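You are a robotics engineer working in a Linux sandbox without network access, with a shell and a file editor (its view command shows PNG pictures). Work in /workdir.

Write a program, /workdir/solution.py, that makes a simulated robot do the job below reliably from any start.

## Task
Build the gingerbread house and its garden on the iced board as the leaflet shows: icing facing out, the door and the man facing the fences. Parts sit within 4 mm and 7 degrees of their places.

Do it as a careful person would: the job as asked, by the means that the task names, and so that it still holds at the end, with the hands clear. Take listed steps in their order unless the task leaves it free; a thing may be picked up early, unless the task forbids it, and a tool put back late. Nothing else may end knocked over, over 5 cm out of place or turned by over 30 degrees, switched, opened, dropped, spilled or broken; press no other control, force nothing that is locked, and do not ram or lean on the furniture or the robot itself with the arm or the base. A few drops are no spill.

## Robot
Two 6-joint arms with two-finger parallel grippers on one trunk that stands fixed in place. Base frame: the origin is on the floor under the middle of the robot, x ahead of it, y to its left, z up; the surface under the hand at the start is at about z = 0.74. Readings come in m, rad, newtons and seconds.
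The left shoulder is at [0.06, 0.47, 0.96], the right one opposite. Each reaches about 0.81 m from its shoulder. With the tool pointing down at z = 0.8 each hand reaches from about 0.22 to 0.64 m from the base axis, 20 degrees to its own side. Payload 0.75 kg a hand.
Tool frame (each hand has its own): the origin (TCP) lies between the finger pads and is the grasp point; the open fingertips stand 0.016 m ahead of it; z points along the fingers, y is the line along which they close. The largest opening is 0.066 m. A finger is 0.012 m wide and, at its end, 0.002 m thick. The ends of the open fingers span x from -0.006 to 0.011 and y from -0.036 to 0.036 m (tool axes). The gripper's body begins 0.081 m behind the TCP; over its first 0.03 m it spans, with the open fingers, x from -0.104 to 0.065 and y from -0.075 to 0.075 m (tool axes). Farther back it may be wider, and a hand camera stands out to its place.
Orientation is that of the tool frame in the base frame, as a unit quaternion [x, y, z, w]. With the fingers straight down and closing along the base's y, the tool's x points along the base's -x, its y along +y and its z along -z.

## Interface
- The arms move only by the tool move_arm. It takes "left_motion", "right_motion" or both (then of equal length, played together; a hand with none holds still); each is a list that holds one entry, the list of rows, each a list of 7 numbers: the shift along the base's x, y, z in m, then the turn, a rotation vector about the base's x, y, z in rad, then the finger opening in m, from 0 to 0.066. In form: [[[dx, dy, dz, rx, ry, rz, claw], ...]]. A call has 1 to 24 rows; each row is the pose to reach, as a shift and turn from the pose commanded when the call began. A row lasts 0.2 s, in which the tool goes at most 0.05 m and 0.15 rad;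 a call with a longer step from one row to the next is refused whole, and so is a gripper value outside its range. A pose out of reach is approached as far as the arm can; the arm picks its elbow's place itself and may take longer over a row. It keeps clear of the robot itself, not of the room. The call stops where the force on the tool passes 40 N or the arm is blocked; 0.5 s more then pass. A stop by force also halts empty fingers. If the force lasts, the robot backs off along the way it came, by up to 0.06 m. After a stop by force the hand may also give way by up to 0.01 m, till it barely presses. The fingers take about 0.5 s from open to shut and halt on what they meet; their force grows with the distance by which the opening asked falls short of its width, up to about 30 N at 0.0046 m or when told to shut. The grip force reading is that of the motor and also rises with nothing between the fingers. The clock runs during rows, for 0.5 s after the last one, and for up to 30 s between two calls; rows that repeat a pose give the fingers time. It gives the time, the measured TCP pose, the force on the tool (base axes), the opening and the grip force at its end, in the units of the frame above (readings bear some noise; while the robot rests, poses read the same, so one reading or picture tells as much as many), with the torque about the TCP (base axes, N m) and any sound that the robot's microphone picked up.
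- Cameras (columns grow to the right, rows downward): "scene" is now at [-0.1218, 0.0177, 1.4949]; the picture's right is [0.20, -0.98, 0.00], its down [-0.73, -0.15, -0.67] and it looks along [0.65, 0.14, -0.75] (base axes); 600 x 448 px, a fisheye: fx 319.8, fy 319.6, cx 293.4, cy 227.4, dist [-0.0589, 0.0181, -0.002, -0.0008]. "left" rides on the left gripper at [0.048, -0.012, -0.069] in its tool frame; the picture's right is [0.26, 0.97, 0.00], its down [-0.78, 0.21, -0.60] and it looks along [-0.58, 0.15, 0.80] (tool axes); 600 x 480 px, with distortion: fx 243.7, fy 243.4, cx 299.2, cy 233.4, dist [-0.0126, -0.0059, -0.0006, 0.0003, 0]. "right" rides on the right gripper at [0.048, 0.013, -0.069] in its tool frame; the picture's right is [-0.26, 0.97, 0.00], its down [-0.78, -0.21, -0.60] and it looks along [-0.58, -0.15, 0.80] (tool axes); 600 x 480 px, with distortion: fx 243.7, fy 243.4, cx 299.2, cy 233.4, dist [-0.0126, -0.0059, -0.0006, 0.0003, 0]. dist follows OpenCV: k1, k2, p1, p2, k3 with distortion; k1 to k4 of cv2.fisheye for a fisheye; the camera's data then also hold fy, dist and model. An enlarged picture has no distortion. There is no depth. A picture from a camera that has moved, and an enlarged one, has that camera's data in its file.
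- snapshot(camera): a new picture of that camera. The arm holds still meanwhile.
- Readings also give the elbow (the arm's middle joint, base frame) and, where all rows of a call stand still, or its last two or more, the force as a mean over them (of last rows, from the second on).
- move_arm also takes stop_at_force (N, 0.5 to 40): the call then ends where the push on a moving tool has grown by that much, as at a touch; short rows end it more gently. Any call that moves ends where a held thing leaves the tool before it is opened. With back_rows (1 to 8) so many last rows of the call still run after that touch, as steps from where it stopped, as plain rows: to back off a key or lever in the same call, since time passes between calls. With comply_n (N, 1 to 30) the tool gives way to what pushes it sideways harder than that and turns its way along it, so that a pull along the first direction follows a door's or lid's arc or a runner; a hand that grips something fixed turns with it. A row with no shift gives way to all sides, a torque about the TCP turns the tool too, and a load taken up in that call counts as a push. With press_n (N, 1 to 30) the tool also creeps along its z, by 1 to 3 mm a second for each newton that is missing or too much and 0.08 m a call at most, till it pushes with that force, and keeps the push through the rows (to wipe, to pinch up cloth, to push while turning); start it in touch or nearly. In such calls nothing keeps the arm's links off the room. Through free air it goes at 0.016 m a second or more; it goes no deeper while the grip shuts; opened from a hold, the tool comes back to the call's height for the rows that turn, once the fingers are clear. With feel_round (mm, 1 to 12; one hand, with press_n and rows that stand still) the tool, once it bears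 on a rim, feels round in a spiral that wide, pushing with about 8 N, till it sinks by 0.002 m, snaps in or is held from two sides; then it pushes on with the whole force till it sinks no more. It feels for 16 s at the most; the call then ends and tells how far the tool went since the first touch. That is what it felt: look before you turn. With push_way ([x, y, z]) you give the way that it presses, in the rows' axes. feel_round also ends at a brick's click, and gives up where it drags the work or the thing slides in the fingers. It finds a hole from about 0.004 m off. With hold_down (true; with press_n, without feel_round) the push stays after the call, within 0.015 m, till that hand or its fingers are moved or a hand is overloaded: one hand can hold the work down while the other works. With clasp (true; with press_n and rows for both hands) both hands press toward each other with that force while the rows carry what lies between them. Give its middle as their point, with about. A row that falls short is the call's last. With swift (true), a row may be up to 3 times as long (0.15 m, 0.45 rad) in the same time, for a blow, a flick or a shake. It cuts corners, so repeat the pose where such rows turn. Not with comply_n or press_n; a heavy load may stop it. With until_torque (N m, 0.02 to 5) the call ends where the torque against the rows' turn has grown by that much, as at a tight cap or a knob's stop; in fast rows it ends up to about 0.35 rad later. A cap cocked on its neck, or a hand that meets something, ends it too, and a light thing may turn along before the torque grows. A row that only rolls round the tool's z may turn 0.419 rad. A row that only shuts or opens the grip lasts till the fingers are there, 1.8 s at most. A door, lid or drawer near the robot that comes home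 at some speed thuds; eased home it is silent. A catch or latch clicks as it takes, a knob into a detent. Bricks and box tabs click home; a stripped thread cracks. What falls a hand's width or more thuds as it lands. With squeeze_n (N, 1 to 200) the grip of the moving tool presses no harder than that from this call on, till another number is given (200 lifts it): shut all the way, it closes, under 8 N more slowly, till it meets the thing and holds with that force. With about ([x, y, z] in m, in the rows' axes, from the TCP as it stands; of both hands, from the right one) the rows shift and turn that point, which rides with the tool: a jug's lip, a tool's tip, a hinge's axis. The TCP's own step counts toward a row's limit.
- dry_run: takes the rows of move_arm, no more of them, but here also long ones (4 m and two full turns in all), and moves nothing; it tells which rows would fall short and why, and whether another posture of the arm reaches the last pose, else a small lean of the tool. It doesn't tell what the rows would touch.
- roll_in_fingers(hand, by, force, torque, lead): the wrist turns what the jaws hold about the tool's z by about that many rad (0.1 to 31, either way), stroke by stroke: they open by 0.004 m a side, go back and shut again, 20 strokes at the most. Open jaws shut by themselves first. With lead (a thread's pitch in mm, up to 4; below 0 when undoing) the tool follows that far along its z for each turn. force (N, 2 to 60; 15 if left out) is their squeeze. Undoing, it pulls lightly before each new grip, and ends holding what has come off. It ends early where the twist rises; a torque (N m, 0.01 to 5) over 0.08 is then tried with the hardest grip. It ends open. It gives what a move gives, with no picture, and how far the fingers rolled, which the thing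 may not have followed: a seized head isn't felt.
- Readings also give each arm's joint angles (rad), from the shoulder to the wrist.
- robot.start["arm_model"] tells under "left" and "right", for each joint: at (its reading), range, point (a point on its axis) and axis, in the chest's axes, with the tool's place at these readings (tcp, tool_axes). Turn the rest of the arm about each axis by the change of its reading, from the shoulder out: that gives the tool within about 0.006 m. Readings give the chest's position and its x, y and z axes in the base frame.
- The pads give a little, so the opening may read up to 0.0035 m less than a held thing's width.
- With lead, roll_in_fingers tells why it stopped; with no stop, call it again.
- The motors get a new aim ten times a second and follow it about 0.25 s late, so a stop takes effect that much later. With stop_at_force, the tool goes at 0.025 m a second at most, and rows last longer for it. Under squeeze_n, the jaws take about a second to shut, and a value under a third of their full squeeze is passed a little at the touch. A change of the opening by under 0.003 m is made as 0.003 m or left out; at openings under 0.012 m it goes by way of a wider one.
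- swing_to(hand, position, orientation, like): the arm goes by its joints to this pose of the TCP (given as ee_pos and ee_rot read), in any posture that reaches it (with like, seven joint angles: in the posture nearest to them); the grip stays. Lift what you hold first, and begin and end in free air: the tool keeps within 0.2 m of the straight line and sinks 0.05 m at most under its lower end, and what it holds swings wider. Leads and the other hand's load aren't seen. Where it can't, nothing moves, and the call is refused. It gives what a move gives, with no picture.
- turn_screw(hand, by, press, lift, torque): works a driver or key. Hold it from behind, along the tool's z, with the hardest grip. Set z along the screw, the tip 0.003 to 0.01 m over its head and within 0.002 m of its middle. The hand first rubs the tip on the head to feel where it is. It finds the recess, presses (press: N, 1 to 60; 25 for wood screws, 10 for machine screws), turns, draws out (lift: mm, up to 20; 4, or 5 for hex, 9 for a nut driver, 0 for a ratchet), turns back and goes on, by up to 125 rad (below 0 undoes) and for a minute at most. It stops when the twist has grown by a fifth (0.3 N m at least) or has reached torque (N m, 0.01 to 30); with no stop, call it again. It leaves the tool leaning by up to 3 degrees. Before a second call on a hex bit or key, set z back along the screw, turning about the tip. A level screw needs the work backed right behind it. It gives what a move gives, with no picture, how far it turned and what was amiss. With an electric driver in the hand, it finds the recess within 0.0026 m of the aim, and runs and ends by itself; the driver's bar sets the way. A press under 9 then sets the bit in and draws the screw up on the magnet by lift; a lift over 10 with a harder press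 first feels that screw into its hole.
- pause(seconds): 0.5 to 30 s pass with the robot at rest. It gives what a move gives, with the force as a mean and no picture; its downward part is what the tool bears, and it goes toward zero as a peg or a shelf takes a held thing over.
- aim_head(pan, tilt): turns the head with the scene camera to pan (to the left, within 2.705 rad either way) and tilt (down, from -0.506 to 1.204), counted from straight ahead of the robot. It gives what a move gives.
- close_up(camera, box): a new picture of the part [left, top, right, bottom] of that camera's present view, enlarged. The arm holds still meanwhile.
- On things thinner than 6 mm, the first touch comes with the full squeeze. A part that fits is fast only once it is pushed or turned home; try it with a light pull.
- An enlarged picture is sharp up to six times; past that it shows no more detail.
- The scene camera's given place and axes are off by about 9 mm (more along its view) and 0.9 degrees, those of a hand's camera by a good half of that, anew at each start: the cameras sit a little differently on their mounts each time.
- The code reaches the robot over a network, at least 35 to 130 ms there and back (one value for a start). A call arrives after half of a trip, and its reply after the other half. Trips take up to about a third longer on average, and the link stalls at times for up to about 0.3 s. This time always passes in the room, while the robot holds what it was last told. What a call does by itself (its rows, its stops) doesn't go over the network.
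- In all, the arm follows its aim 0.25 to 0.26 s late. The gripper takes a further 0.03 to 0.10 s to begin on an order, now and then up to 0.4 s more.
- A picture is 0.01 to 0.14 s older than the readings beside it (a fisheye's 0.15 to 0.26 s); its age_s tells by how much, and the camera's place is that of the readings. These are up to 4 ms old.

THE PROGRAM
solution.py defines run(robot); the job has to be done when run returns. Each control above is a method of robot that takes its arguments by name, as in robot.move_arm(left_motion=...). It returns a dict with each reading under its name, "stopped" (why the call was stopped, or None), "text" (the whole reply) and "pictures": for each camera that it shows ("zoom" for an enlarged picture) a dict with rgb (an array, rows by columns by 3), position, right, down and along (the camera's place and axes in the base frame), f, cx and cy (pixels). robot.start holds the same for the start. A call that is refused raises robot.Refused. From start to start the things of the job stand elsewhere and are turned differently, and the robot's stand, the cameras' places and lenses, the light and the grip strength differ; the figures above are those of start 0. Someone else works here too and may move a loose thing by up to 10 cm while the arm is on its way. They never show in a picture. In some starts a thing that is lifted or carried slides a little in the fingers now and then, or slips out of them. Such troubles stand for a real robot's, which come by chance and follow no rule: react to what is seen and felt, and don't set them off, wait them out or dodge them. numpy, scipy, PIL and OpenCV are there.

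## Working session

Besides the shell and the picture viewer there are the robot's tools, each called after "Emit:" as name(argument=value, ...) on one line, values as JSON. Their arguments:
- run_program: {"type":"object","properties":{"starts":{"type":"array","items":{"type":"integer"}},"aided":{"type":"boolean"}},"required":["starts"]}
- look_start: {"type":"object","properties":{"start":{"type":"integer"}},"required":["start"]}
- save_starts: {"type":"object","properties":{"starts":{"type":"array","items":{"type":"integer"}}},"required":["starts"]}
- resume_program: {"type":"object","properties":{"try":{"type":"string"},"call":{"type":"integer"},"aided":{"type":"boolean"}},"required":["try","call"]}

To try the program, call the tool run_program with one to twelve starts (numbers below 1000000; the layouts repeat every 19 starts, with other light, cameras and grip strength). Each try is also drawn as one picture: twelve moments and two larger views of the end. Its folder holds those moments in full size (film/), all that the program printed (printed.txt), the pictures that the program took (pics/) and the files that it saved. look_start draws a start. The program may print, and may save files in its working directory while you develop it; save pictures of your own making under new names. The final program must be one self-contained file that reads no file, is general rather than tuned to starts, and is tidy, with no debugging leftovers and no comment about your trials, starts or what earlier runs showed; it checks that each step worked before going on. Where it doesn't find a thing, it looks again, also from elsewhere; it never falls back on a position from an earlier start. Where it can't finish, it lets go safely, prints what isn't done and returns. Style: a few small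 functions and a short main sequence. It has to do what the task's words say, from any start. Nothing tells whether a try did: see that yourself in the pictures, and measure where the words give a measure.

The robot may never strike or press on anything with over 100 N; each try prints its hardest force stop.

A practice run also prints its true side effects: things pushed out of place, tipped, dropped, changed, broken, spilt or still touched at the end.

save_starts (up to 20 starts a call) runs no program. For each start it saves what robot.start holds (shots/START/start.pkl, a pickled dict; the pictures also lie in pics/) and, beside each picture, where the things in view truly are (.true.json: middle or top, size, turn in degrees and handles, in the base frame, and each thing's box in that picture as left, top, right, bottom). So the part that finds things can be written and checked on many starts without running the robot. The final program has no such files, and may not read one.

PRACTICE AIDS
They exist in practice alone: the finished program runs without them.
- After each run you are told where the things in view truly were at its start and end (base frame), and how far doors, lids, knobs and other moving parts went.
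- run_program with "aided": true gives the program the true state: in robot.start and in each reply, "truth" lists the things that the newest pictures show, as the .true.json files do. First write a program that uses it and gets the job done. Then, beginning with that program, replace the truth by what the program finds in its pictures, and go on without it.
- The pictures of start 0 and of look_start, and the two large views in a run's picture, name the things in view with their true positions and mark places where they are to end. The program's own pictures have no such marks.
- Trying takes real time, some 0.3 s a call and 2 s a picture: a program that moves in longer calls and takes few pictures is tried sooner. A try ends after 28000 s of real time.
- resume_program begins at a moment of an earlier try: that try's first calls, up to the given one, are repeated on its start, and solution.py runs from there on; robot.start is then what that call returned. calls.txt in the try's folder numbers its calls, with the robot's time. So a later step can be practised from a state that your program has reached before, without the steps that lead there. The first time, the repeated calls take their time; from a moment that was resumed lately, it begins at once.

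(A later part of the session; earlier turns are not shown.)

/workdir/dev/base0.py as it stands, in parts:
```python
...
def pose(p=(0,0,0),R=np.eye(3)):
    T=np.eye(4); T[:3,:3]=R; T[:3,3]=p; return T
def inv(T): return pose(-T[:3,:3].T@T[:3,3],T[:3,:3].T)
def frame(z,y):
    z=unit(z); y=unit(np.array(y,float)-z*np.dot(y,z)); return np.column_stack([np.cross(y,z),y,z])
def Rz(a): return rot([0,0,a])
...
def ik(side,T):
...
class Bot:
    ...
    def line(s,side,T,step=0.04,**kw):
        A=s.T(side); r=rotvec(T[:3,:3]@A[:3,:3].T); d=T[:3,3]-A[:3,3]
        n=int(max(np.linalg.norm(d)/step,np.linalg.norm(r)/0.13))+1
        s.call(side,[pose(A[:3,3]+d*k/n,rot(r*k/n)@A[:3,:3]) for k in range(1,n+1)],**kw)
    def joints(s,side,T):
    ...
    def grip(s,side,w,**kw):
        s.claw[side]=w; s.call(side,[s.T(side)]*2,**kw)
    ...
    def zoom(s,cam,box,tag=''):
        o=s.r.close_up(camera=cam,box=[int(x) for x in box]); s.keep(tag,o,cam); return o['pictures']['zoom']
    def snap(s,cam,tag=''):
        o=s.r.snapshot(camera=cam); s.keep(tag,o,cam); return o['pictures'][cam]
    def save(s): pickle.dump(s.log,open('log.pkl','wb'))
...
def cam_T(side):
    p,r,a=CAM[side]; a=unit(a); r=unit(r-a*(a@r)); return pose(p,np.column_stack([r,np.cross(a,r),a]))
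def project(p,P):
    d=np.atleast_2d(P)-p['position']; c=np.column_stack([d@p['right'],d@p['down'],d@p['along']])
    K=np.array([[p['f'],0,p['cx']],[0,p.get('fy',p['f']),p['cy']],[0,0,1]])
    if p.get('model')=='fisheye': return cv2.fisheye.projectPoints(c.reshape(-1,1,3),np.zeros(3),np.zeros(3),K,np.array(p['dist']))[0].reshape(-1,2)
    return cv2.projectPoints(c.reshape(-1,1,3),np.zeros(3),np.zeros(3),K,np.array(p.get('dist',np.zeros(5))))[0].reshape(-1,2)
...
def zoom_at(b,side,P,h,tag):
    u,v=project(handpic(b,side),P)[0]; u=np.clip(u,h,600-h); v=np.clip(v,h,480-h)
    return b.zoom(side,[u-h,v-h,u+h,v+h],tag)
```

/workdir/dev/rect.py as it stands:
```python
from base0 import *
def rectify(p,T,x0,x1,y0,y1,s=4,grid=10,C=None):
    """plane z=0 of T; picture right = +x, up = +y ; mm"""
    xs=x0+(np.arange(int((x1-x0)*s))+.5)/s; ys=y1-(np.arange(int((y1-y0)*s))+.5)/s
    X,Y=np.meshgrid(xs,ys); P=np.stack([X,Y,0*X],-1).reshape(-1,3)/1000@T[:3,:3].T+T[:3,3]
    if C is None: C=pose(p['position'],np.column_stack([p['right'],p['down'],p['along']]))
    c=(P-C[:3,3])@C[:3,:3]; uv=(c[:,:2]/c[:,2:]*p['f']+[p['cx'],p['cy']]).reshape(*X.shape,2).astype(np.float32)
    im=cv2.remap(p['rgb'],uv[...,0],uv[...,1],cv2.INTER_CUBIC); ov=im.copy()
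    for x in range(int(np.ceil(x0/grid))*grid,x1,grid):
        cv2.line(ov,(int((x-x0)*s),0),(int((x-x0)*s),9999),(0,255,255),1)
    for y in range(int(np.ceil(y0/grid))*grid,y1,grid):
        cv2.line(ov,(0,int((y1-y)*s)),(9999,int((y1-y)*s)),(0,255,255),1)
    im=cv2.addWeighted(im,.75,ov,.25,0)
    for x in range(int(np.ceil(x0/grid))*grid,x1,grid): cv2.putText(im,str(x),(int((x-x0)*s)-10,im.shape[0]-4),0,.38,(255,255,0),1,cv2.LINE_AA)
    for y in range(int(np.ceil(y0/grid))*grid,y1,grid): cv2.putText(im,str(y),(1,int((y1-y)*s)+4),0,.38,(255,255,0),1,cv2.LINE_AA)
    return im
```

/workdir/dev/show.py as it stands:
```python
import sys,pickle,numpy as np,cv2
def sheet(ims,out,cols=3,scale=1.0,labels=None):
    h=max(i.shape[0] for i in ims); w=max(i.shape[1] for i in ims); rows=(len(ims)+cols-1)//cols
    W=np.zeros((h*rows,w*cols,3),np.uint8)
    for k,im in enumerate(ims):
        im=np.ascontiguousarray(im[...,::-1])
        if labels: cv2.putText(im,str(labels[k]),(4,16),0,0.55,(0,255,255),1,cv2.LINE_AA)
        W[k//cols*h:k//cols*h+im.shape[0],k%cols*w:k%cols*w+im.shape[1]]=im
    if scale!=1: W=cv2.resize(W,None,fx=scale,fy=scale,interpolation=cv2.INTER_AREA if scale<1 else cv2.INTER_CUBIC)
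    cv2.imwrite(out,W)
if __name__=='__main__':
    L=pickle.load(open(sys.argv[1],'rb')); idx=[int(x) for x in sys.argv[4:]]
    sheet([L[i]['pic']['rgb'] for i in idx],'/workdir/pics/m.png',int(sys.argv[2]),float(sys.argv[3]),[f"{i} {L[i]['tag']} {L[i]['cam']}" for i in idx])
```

View /workdir/pics/m.png

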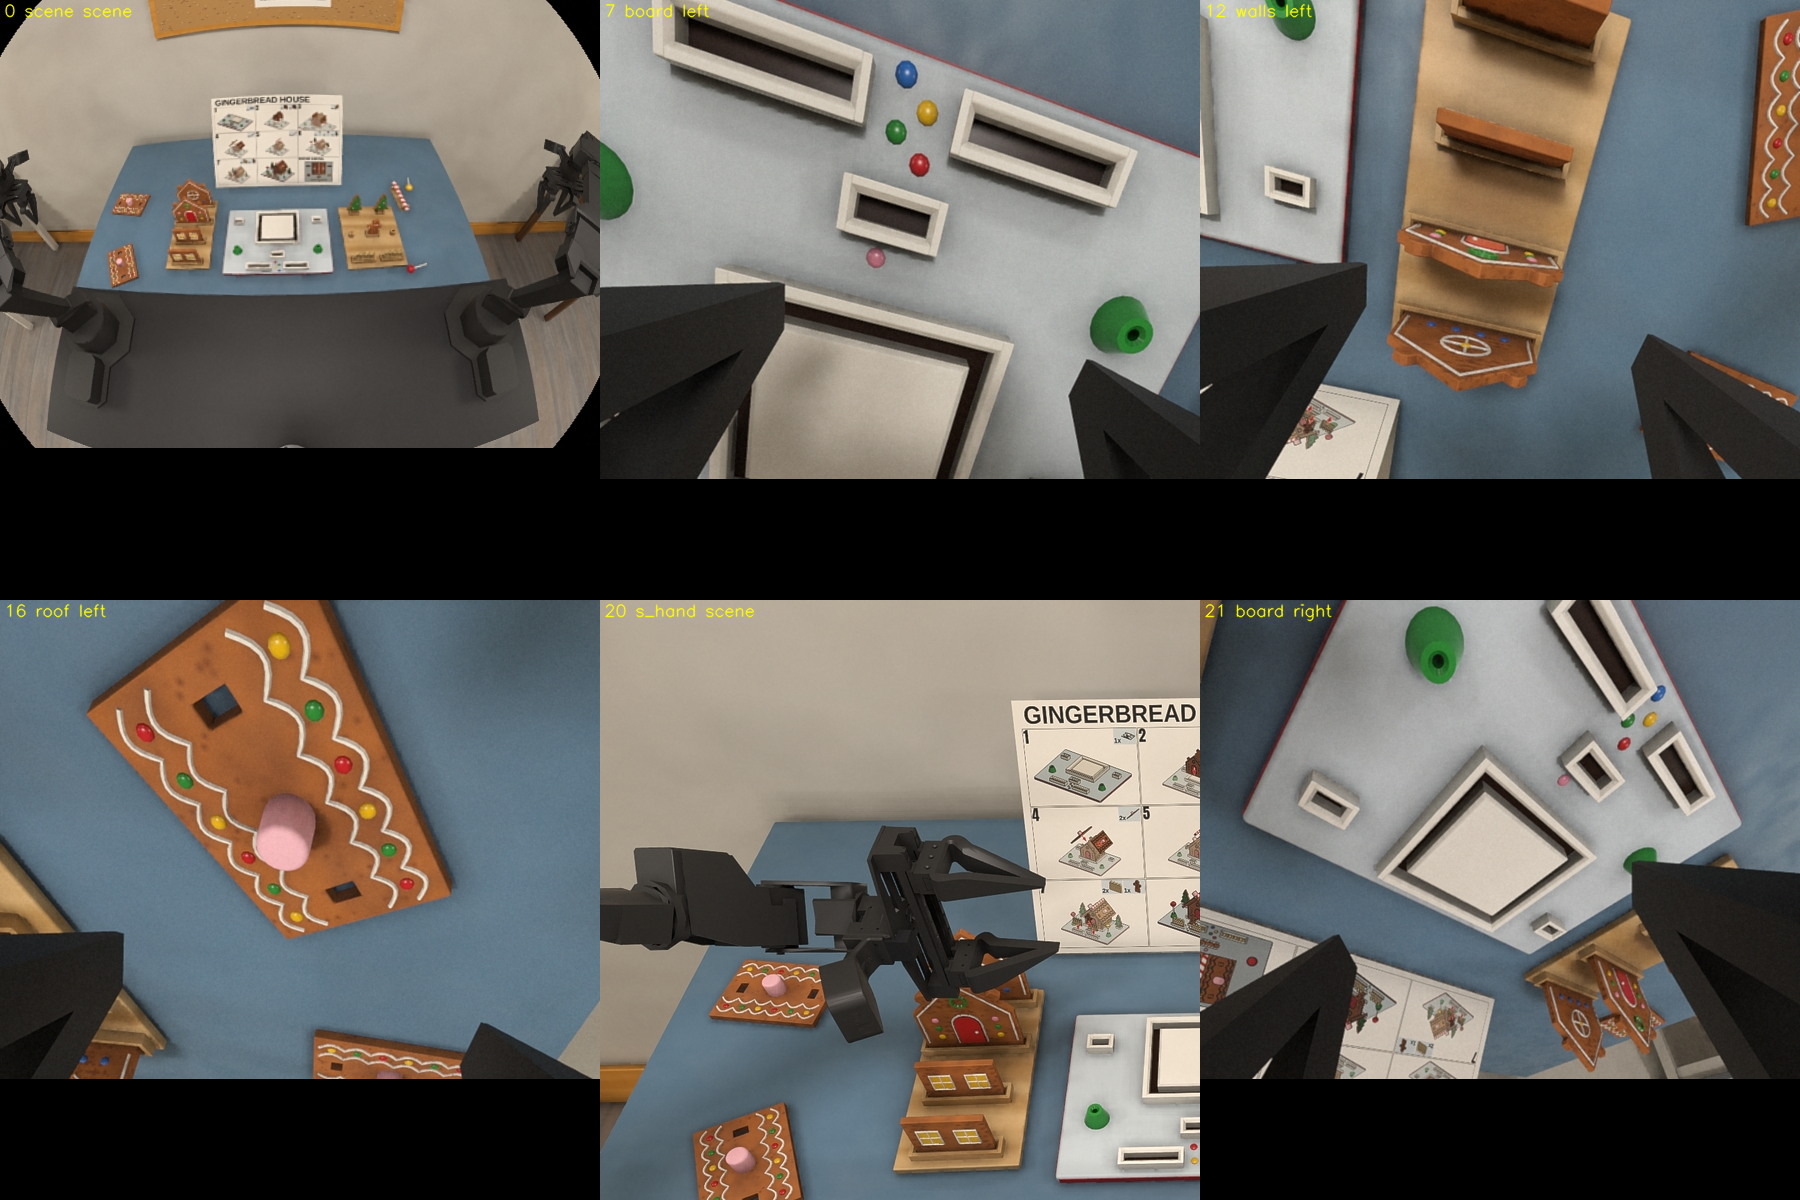

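```bash
cd /workdir/dev; cat > e2.py <<'EOF'

def run(robot):
    b=Bot(robot); rng=np.random.default_rng(int(abs(robot.start['left_ee_pos'][0])*1e4))
    calls=[]
    raw=robot.move_arm
    class Rec:
        start=robot.start
        def __getattr__(s,k): return getattr(robot,k)
        def move_arm(s,**kw):
            o=raw(**kw); calls.append((kw,{k:v for k,v in o.items() if k not in('pictures','truth')},len(b.log))); return o
    b.r=Rec()
    D=frame([0,0,-1],[0,1,0])
    park={'left':pose([0.22,0.62,1.08],D),'right':pose([0.22,-0.62,1.08],D)}
    for s in park: b.line(s,park[s])
    b.o=robot.aim_head(pan=0.0,tilt=0.87)
    sp=b.snap('scene','scene')
    th={}
    for t in b.log[-1]['truth']: th.setdefault(t['name'],[]).append(np.array(t['centre']))
    def sz(P,h,tag):
        u,v=project(sp,P)[0]; b.zoom('scene',[u-h,v-h,u+h,v+h],tag)
    B=th['iced board'][0]
    sz(B,62,'s_board')
    for side,sg in(('left',1),('right',-1)):
        P=np.array([0.27,-0.03*sg,1.17])
        for k,a in enumerate((0,45,90,135,-135,-90,-45) if side=='left' else (45,135)):
            T=pose(P,frame([0,-sg,0],[1,0,0])@Rz(np.radians(a)))
            b.joints(side,T)
            sz(b.T(side)[:3,3]+[0,0.035*sg,0],50,'finger'); sz(b.T(side)[:3,3]+[0,0.11*sg,0],110,'body')
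        b.joints(side,pose([0.45,0.05*sg,1.1],frame([0.3,-sg,0],[1,0,0])@Rz(0)))
        for w in(0.066,0.04,0.02,0.008):
            b.grip(side,w); b.grip(side,w); b.zoom(side,[0,0,600,480],'own'); b.zoom(side,[150,170,450,410],'own2')
        b.grip(side,0.066)
        n=0
        while n<22:
            tilt=rng.uniform(0,50)*np.pi/180; az=-sg*np.pi/2+sg*rng.uniform(-0.3,1.7)
            z=np.array([np.sin(tilt)*np.cos(az),np.sin(tilt)*np.sin(az),-np.cos(tilt)])
            R=frame(z,[-np.sin(az),np.cos(az),0])@Rz(rng.uniform(-3,3))
            T=pose(B+[rng.uniform(-.12,.1),rng.uniform(-.12,.12),rng.uniform(.12,.2)],R)
            q=ik(side,T)
            if q is None or q[2]<0.45 or max(abs(q[3]),abs(q[5]))>2.9 or not 0.25<q[4]<2.05: continue
            C=T@cam_T(side); d=inv(C)@np.r_[B,1]
            if abs(d[0]/d[2])>0.5 or not -0.6<d[1]/d[2]<0.2: continue
            if (T@[-0.104,0,-0.081,1])[2]<0.9 or (T@[0.065,0,-0.081,1])[2]<0.9: continue
            n+=1
            b.joints(side,T); zoom_at(b,side,B,170,'pose')
            for k in range(3):
                s=rng.choice([0.3,1,2.5])
                rows=[[*(rng.normal(size=3)*0.003*s),*(rng.normal(size=3)*0.015*s),0.066]]*int(rng.choice([1,3]))
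                b.o=b.r.move_arm(**{side+'_motion':[[[float(x) for x in r] for r in rows]]})
                if k==1:
                    b.o=b.r.move_arm(**{side+'_motion':[[[0,0,0,0,0,0,0.066]]*3]})
                zoom_at(b,side,B,170,'small')
        b.joints(side,park[side])
    b.save(); pickle.dump((calls,{k:v for k,v in robot.start.items() if k!='pictures'}),open('calls.pkl','wb'))
EOF
cat base0.py e2.py > ../solution.py
```

```text
(no output)
```

Emit:
run_program(starts=[4,8,12,13], aided=true)

```text
start 4: the program ran to its end; ended at 469 s after 482 calls; force stops 0; side effects: none; picture: runs/006_start4/film.png
truly, at the start (base frame, m): iced board middle [0.462, 0.028, 0.756], turned -90.0 degrees; gingerbread door gable middle [0.509, 0.264, 0.812], turned -94.0 degrees; gingerbread window gable middle [0.58, 0.258, 0.812], turned -94.0 degrees; gingerbread side wall middle [0.371, 0.274, 0.783], turned -94.0 degrees; gingerbread side wall middle [0.441, 0.269, 0.783], turned -94.0 degrees; gingerbread roof middle [0.362, 0.487, 0.754], turned 167.0 degrees; gingerbread roof middle [0.676, 0.441, 0.754], turned -155.0 degrees; biscuit tree middle [0.592, -0.245, 0.793], turned -103.0 degrees; biscuit tree middle [0.572, -0.326, 0.793], turned -103.0 degrees; gingerbread man middle [0.499, -0.266, 0.786], turned -103.0 degrees; wafer fence middle [0.426, -0.205, 0.772], turned -103.0 degrees; wafer fence middle [0.407, -0.287, 0.772], turned -103.0 degrees; red lollipop middle [0.391, -0.166, 0.758], turned 115.0 degrees; yellow lollipop middle [0.367, -0.274, 0.772], turned 169.0 degrees; candy stick middle [0.459, -0.423, 0.758], turned -90.0 degrees; wall stand middle [0.475, 0.266, 0.751], turned -94.0 degrees
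truly, at the end (base frame, m): iced board middle [0.462, 0.028, 0.756], turned -90.0 degrees; gingerbread door gable middle [0.509, 0.264, 0.812], turned -94.0 degrees; gingerbread window gable middle [0.58, 0.258, 0.812], turned -94.0 degrees; gingerbread side wall middle [0.371, 0.274, 0.783], turned -94.0 degrees; gingerbread side wall middle [0.441, 0.269, 0.783], turned -94.0 degrees; gingerbread roof middle [0.362, 0.487, 0.754], turned 167.0 degrees; gingerbread roof middle [0.676, 0.441, 0.754], turned -155.0 degrees; biscuit tree middle [0.592, -0.245, 0.793], turned -103.0 degrees; biscuit tree middle [0.572, -0.326, 0.793], turned -103.0 degrees; gingerbread man middle [0.499, -0.266, 0.786], turned -103.0 degrees; wafer fence middle [0.426, -0.205, 0.772], turned -103.0 degrees; wafer fence middle [0.407, -0.287, 0.772], turned -103.0 degrees; red lollipop middle [0.391, -0.166, 0.758], turned 115.0 degrees; yellow lollipop middle [0.367, -0.274, 0.772], turned 169.0 degrees; candy stick middle [0.459, -0.423, 0.758], turned -90.0 degrees

start 8: the program ran to its end; ended at 494 s after 491 calls; force stops 0; side effects: none; picture: runs/006_start8/film.png
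truly, at the start (base frame, m): iced board middle [0.392, 0.028, 0.756], turned -90.0 degrees; gingerbread door gable middle [0.453, 0.266, 0.812], turned -95.0 degrees; gingerbread window gable middle [0.524, 0.259, 0.812], turned -95.0 degrees; gingerbread side wall middle [0.315, 0.279, 0.783], turned -95.0 degrees; gingerbread side wall middle [0.384, 0.272, 0.783], turned -95.0 degrees; gingerbread roof middle [0.338, 0.443, 0.754], turned -121.0 degrees; gingerbread roof middle [0.5, 0.518, 0.754], turned 13.0 degrees; biscuit tree middle [0.485, -0.212, 0.793], turned -84.0 degrees; biscuit tree middle [0.493, -0.296, 0.793], turned -84.0 degrees; gingerbread man middle [0.404, -0.262, 0.786], turned -84.0 degrees; wafer fence middle [0.315, -0.229, 0.772], turned -84.0 degrees; wafer fence middle [0.324, -0.313, 0.772], turned -84.0 degrees; red lollipop middle [0.525, -0.063, 0.752], turned 28.0 degrees; yellow lollipop middle [0.211, -0.173, 0.748], turned -180.0 degrees; candy stick middle [0.43, -0.418, 0.758], turned -128.0 degrees; wall stand middle [0.419, 0.269, 0.751], turned -95.0 degrees
truly, at the end (base frame, m): iced board middle [0.392, 0.028, 0.756], turned -90.0 degrees; gingerbread door gable middle [0.453, 0.266, 0.812], turned -95.0 degrees; gingerbread window gable middle [0.524, 0.259, 0.812], turned -95.0 degrees; gingerbread side wall middle [0.315, 0.279, 0.783], turned -95.0 degrees; gingerbread side wall middle [0.384, 0.272, 0.783], turned -95.0 degrees; gingerbread roof middle [0.338, 0.443, 0.754], turned -121.0 degrees; gingerbread roof middle [0.5, 0.518, 0.754], turned 13.0 degrees; biscuit tree middle [0.485, -0.212, 0.793], turned -84.0 degrees; biscuit tree middle [0.493, -0.296, 0.793], turned -84.0 degrees; gingerbread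 man middle [0.404, -0.262, 0.786], turned -84.0 degrees; wafer fence middle [0.315, -0.229, 0.772], turned -84.0 degrees; wafer fence middle [0.324, -0.313, 0.772], turned -84.0 degrees; red lollipop middle [0.525, -0.063, 0.752], turned 28.0 degrees; yellow lollipop middle [0.211, -0.173, 0.748], turned -180.0 degrees; candy stick middle [0.43, -0.418, 0.758], turned -128.0 degrees

start 12: the program ran to its end; ended at 468 s after 483 calls; force stops 0; side effects: none; picture: runs/006_start12/film.png
truly, at the start (base frame, m): iced board middle [0.392, -0.113, 0.756], turned -90.0 degrees; gingerbread door gable middle [0.448, 0.139, 0.812], turned -88.0 degrees; gingerbread window gable middle [0.518, 0.142, 0.812], turned -88.0 degrees; gingerbread side wall middle [0.309, 0.133, 0.783], turned -88.0 degrees; gingerbread side wall middle [0.379, 0.136, 0.783], turned -88.0 degrees; gingerbread roof middle [0.353, 0.386, 0.754], turned -47.0 degrees; gingerbread roof middle [0.599, 0.341, 0.754], turned -126.0 degrees; biscuit tree middle [0.482, -0.343, 0.793], turned -90.0 degrees; biscuit tree middle [0.482, -0.427, 0.793], turned -90.0 degrees; gingerbread man middle [0.397, -0.385, 0.786], turned -90.0 degrees; wafer fence middle [0.312, -0.343, 0.772], turned -90.0 degrees; wafer fence middle [0.312, -0.427, 0.772], turned -90.0 degrees; red lollipop middle [0.518, -0.166, 0.748], turned -175.0 degrees; yellow lollipop middle [0.519, -0.367, 0.753], turned -137.0 degrees; candy stick middle [0.426, -0.572, 0.758], turned -116.0 degrees; wall stand middle [0.414, 0.138, 0.751], turned -88.0 degrees
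truly, at the end (base frame, m): iced board middle [0.392, -0.113, 0.756], turned -90.0 degrees; gingerbread door gable middle [0.448, 0.139, 0.812], turned -88.0 degrees; gingerbread window gable middle [0.518, 0.142, 0.812], turned -88.0 degrees; gingerbread side wall middle [0.309, 0.133, 0.783], turned -88.0 degrees; gingerbread side wall middle [0.379, 0.136, 0.783], turned -88.0 degrees; gingerbread roof middle [0.353, 0.386, 0.754], turned -47.0 degrees; gingerbread roof middle [0.599, 0.341, 0.754], turned -126.0 degrees; biscuit tree middle [0.482, -0.343, 0.793], turned -90.0 degrees; biscuit tree middle [0.482, -0.427, 0.793], turned -90.0 degrees; gingerbread man middle [0.397, -0.385, 0.786], turned -90.0 degrees; wafer fence middle [0.312, -0.343, 0.772], turned -90.0 degrees; wafer fence middle [0.312, -0.427, 0.772], turned -90.0 degrees; red lollipop middle [0.518, -0.166, 0.748], turned -175.0 degrees; candy stick middle [0.426, -0.572, 0.758], turned -116.0 degrees; candy rest middle [0.426, -0.572, 0.748], turned -116.0 degrees; trimmings stand middle [0.397, -0.385, 0.754], turned -90.0 degrees

start 13: the program ran to its end; ended at 488 s after 484 calls; force stops 0; side effects: none; picture: runs/006_start13/film.png
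truly, at the start (base frame, m): iced board middle [0.427, -0.007, 0.756], turned -90.0 degrees; gingerbread door gable middle [0.47, 0.229, 0.812], turned -91.0 degrees; gingerbread window gable middle [0.541, 0.228, 0.812], turned -91.0 degrees; gingerbread side wall middle [0.331, 0.232, 0.783], turned -91.0 degrees; gingerbread side wall middle [0.401, 0.23, 0.783], turned -91.0 degrees; gingerbread roof middle [0.347, 0.391, 0.754], turned -90.0 degrees; gingerbread roof middle [0.565, 0.474, 0.754], turned 73.0 degrees; biscuit tree middle [0.556, -0.258, 0.793], turned -98.0 degrees; biscuit tree middle [0.545, -0.342, 0.793], turned -98.0 degrees; gingerbread man middle [0.466, -0.289, 0.786], turned -98.0 degrees; wafer fence middle [0.387, -0.236, 0.772], turned -98.0 degrees; wafer fence middle [0.376, -0.319, 0.772], turned -98.0 degrees; red lollipop middle [0.592, -0.409, 0.748], turned 136.0 degrees; yellow lollipop middle [0.595, -0.19, 0.753], turned 145.0 degrees; candy stick middle [0.34, -0.431, 0.758], turned -115.0 degrees; wall stand middle [0.436, 0.23, 0.751], turned -91.0 degrees
truly, at the end (base frame, m): iced board middle [0.427, -0.007, 0.756], turned -90.0 degrees; gingerbread door gable middle [0.47, 0.229, 0.812], turned -91.0 degrees; gingerbread window gable middle [0.541, 0.228, 0.812], turned -91.0 degrees; gingerbread side wall middle [0.331, 0.232, 0.783], turned -91.0 degrees; gingerbread side wall middle [0.401, 0.23, 0.783], turned -91.0 degrees; gingerbread roof middle [0.347, 0.391, 0.754], turned -90.0 degrees; gingerbread roof middle [0.565, 0.474, 0.754], turned 73.0 degrees; biscuit tree middle [0.556, -0.258, 0.793], turned -98.0 degrees; biscuit tree middle [0.545, -0.342, 0.793], turned -98.0 degrees; gingerbread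 man middle [0.466, -0.289, 0.786], turned -98.0 degrees; wafer fence middle [0.387, -0.236, 0.772], turned -98.0 degrees; wafer fence middle [0.376, -0.319, 0.772], turned -98.0 degrees; red lollipop middle [0.592, -0.409, 0.748], turned 136.0 degrees; yellow lollipop middle [0.595, -0.19, 0.753], turned 145.0 degrees; candy stick middle [0.34, -0.431, 0.758], turned -115.0 degrees; candy rest middle [0.34, -0.431, 0.748], turned -115.0 degrees
```

```bash
cd /workdir/dev; timeout 100 python -c "
import pickle
L=pickle.load(open('/workdir/runs/006_start4/log.pkl','rb'))
print([(i,l['tag']) for i,l in enumerate(L) if l['tag'] not in('small','pose')], len(L))
"; timeout 60 python show.py ../runs/006_start4/log.pkl 4 0.8 2 4 6 8 10 12 14 16 3 5 7 9
```

```text
[(0, 'scene'), (1, 's_board'), (2, 'finger'), (3, 'body'), (4, 'finger'), (5, 'body'), (6, 'finger'), (7, 'body'), (8, 'finger'), (9, 'body'), (10, 'finger'), (11, 'body'), (12, 'finger'), (13, 'body'), (14, 'finger'), (15, 'body'), (16, 'own'), (17, 'own2'), (18, 'own'), (19, 'own2'), (20, 'own'), (21, 'own2'), (22, 'own'), (23, 'own2'), (112, 'finger'), (113, 'body'), (114, 'finger'), (115, 'body'), (116, 'own'), (117, 'own2'), (118, 'own'), (119, 'own2'), (120, 'own'), (121, 'own2'), (122, 'own'), (123, 'own2')] 212
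```

View /workdir/pics/m.png

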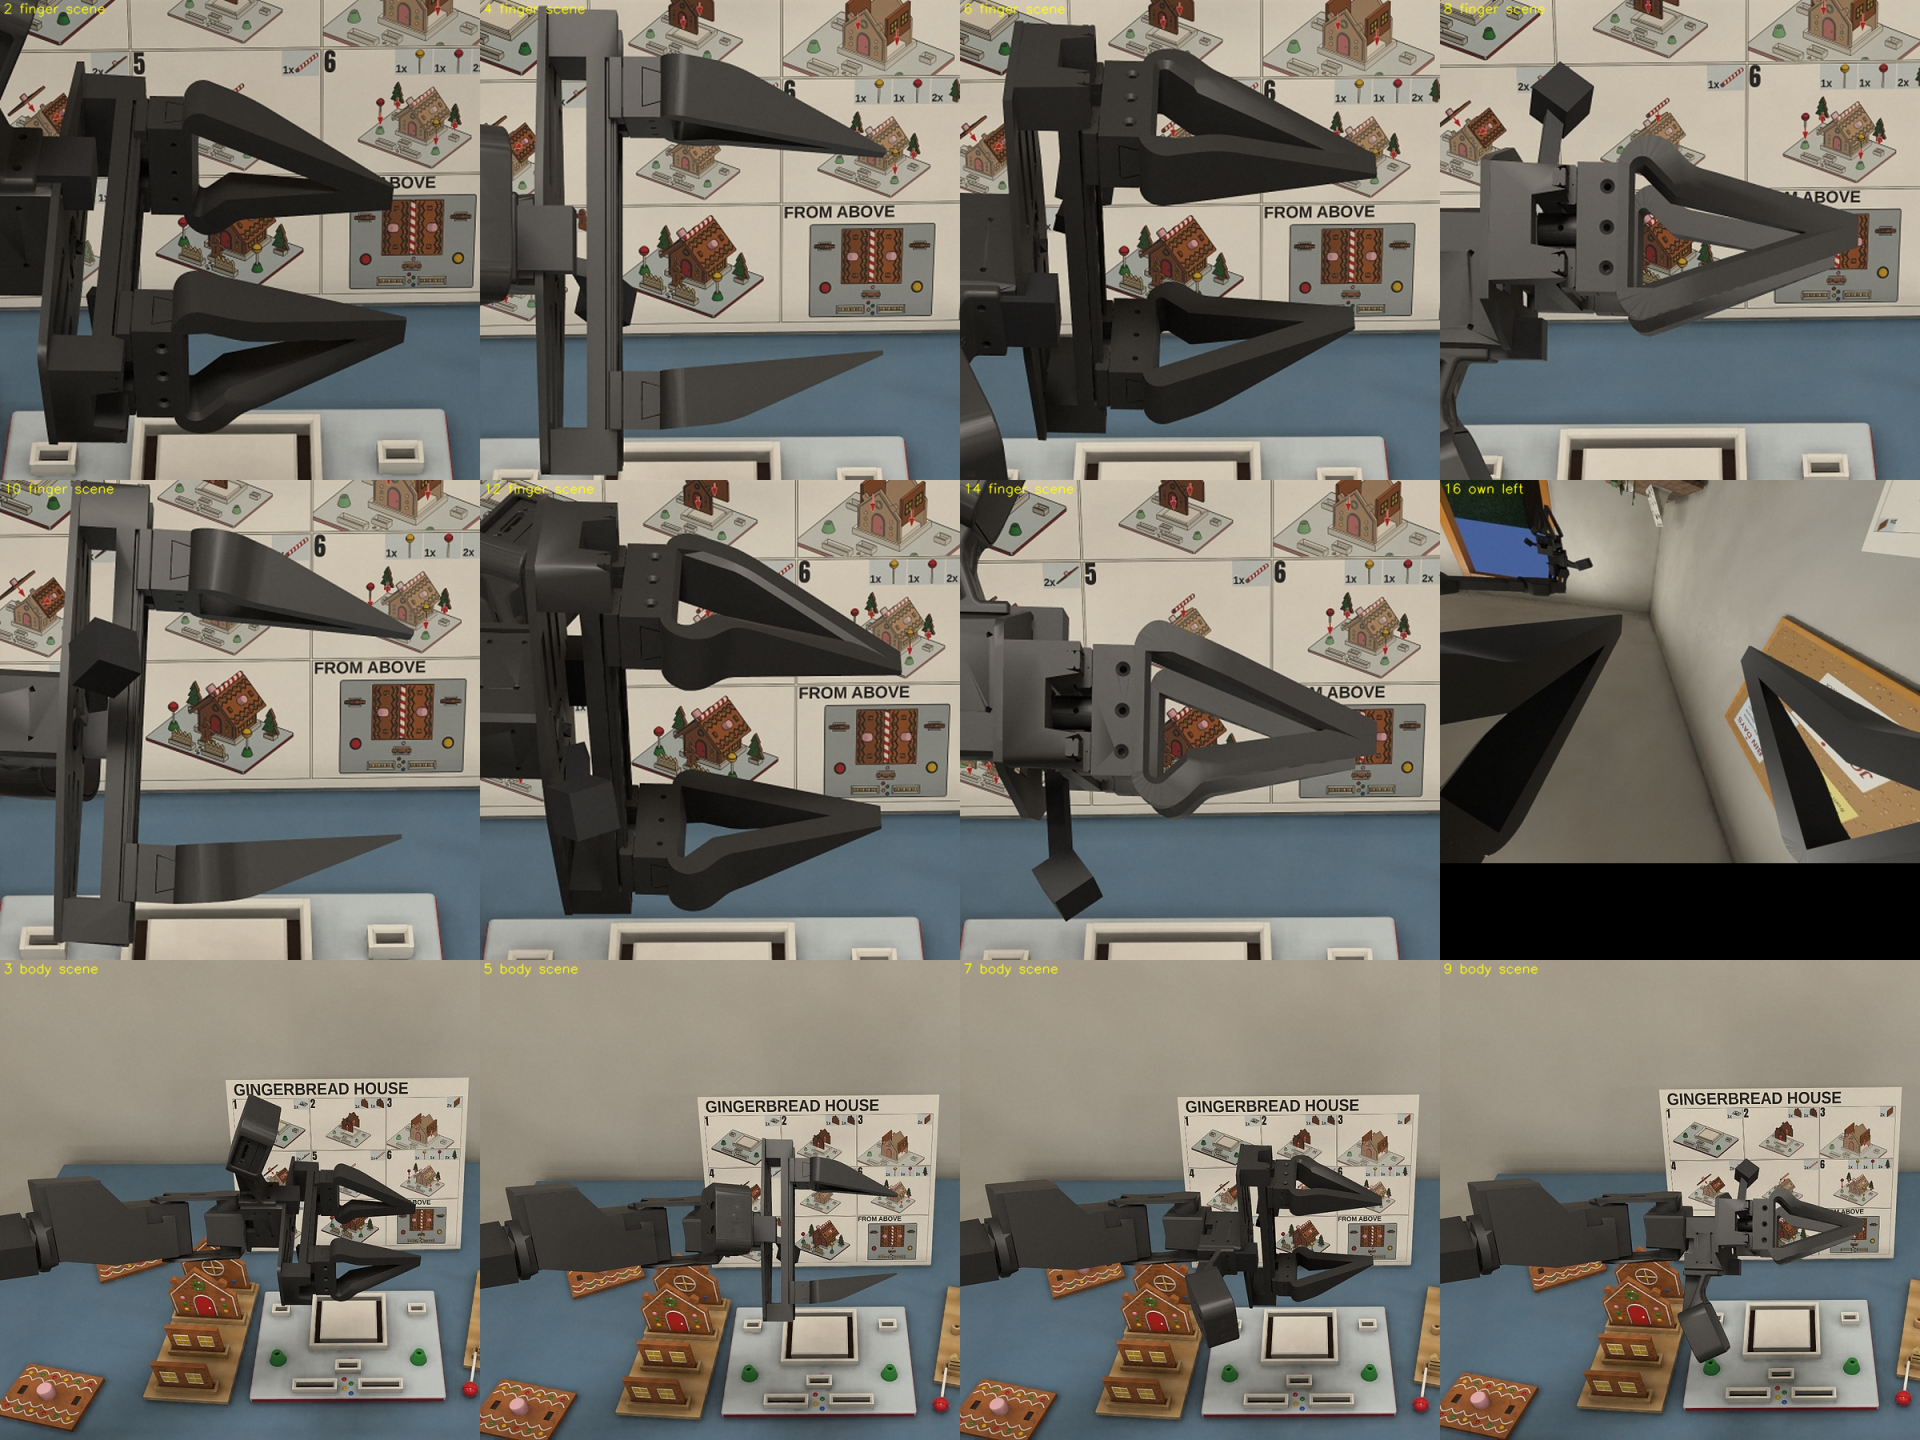

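```bash
cd /workdir/dev; cat > t6.py <<'EOF'
from rect import *
from show import sheet
L=pickle.load(open('/workdir/runs/006_start4/log.pkl','rb'))
def Tool(l,side='left'): return pose(l['read'][side+'_ee_pos'],Rotation.from_quat(l['read'][side+'_ee_rot']).as_matrix())
ZX=lambda y: pose([0,y/1000,0],np.column_stack([[0,0,1],[1,0,0],[0,1,0]]))
ZY=lambda x: pose([x/1000,0,0],np.column_stack([[0,0,1],[0,1,0],[-1,0,0]]))
ims=[rectify(L[14]['pic'],Tool(L[14])@ZX(-45),-110,30,-50,70,6),rectify(L[10]['pic'],Tool(L[10])@ZY(0),-110,30,-30,90,6),
     rectify(L[9]['pic'],Tool(L[9])@ZX(0),-390,30,-130,100,2,20),rectify(L[5]['pic'],Tool(L[5])@ZY(0),-390,30,-110,110,2,20)]
for i in (14,10,9,5): print((inv(Tool(L[i]))@np.r_[L[i]['pic']['position'],1]).round(3))
sheet(ims,'/workdir/pics/m.png',2,1.0)
EOF
timeout 60 python t6.py
```

```text
[ 0.05  -0.504 -0.022  1.   ]
[ 0.508  0.053 -0.033  1.   ]
[-0.054  0.509 -0.03   1.   ]
[-0.505 -0.055 -0.029  1.   ]
```

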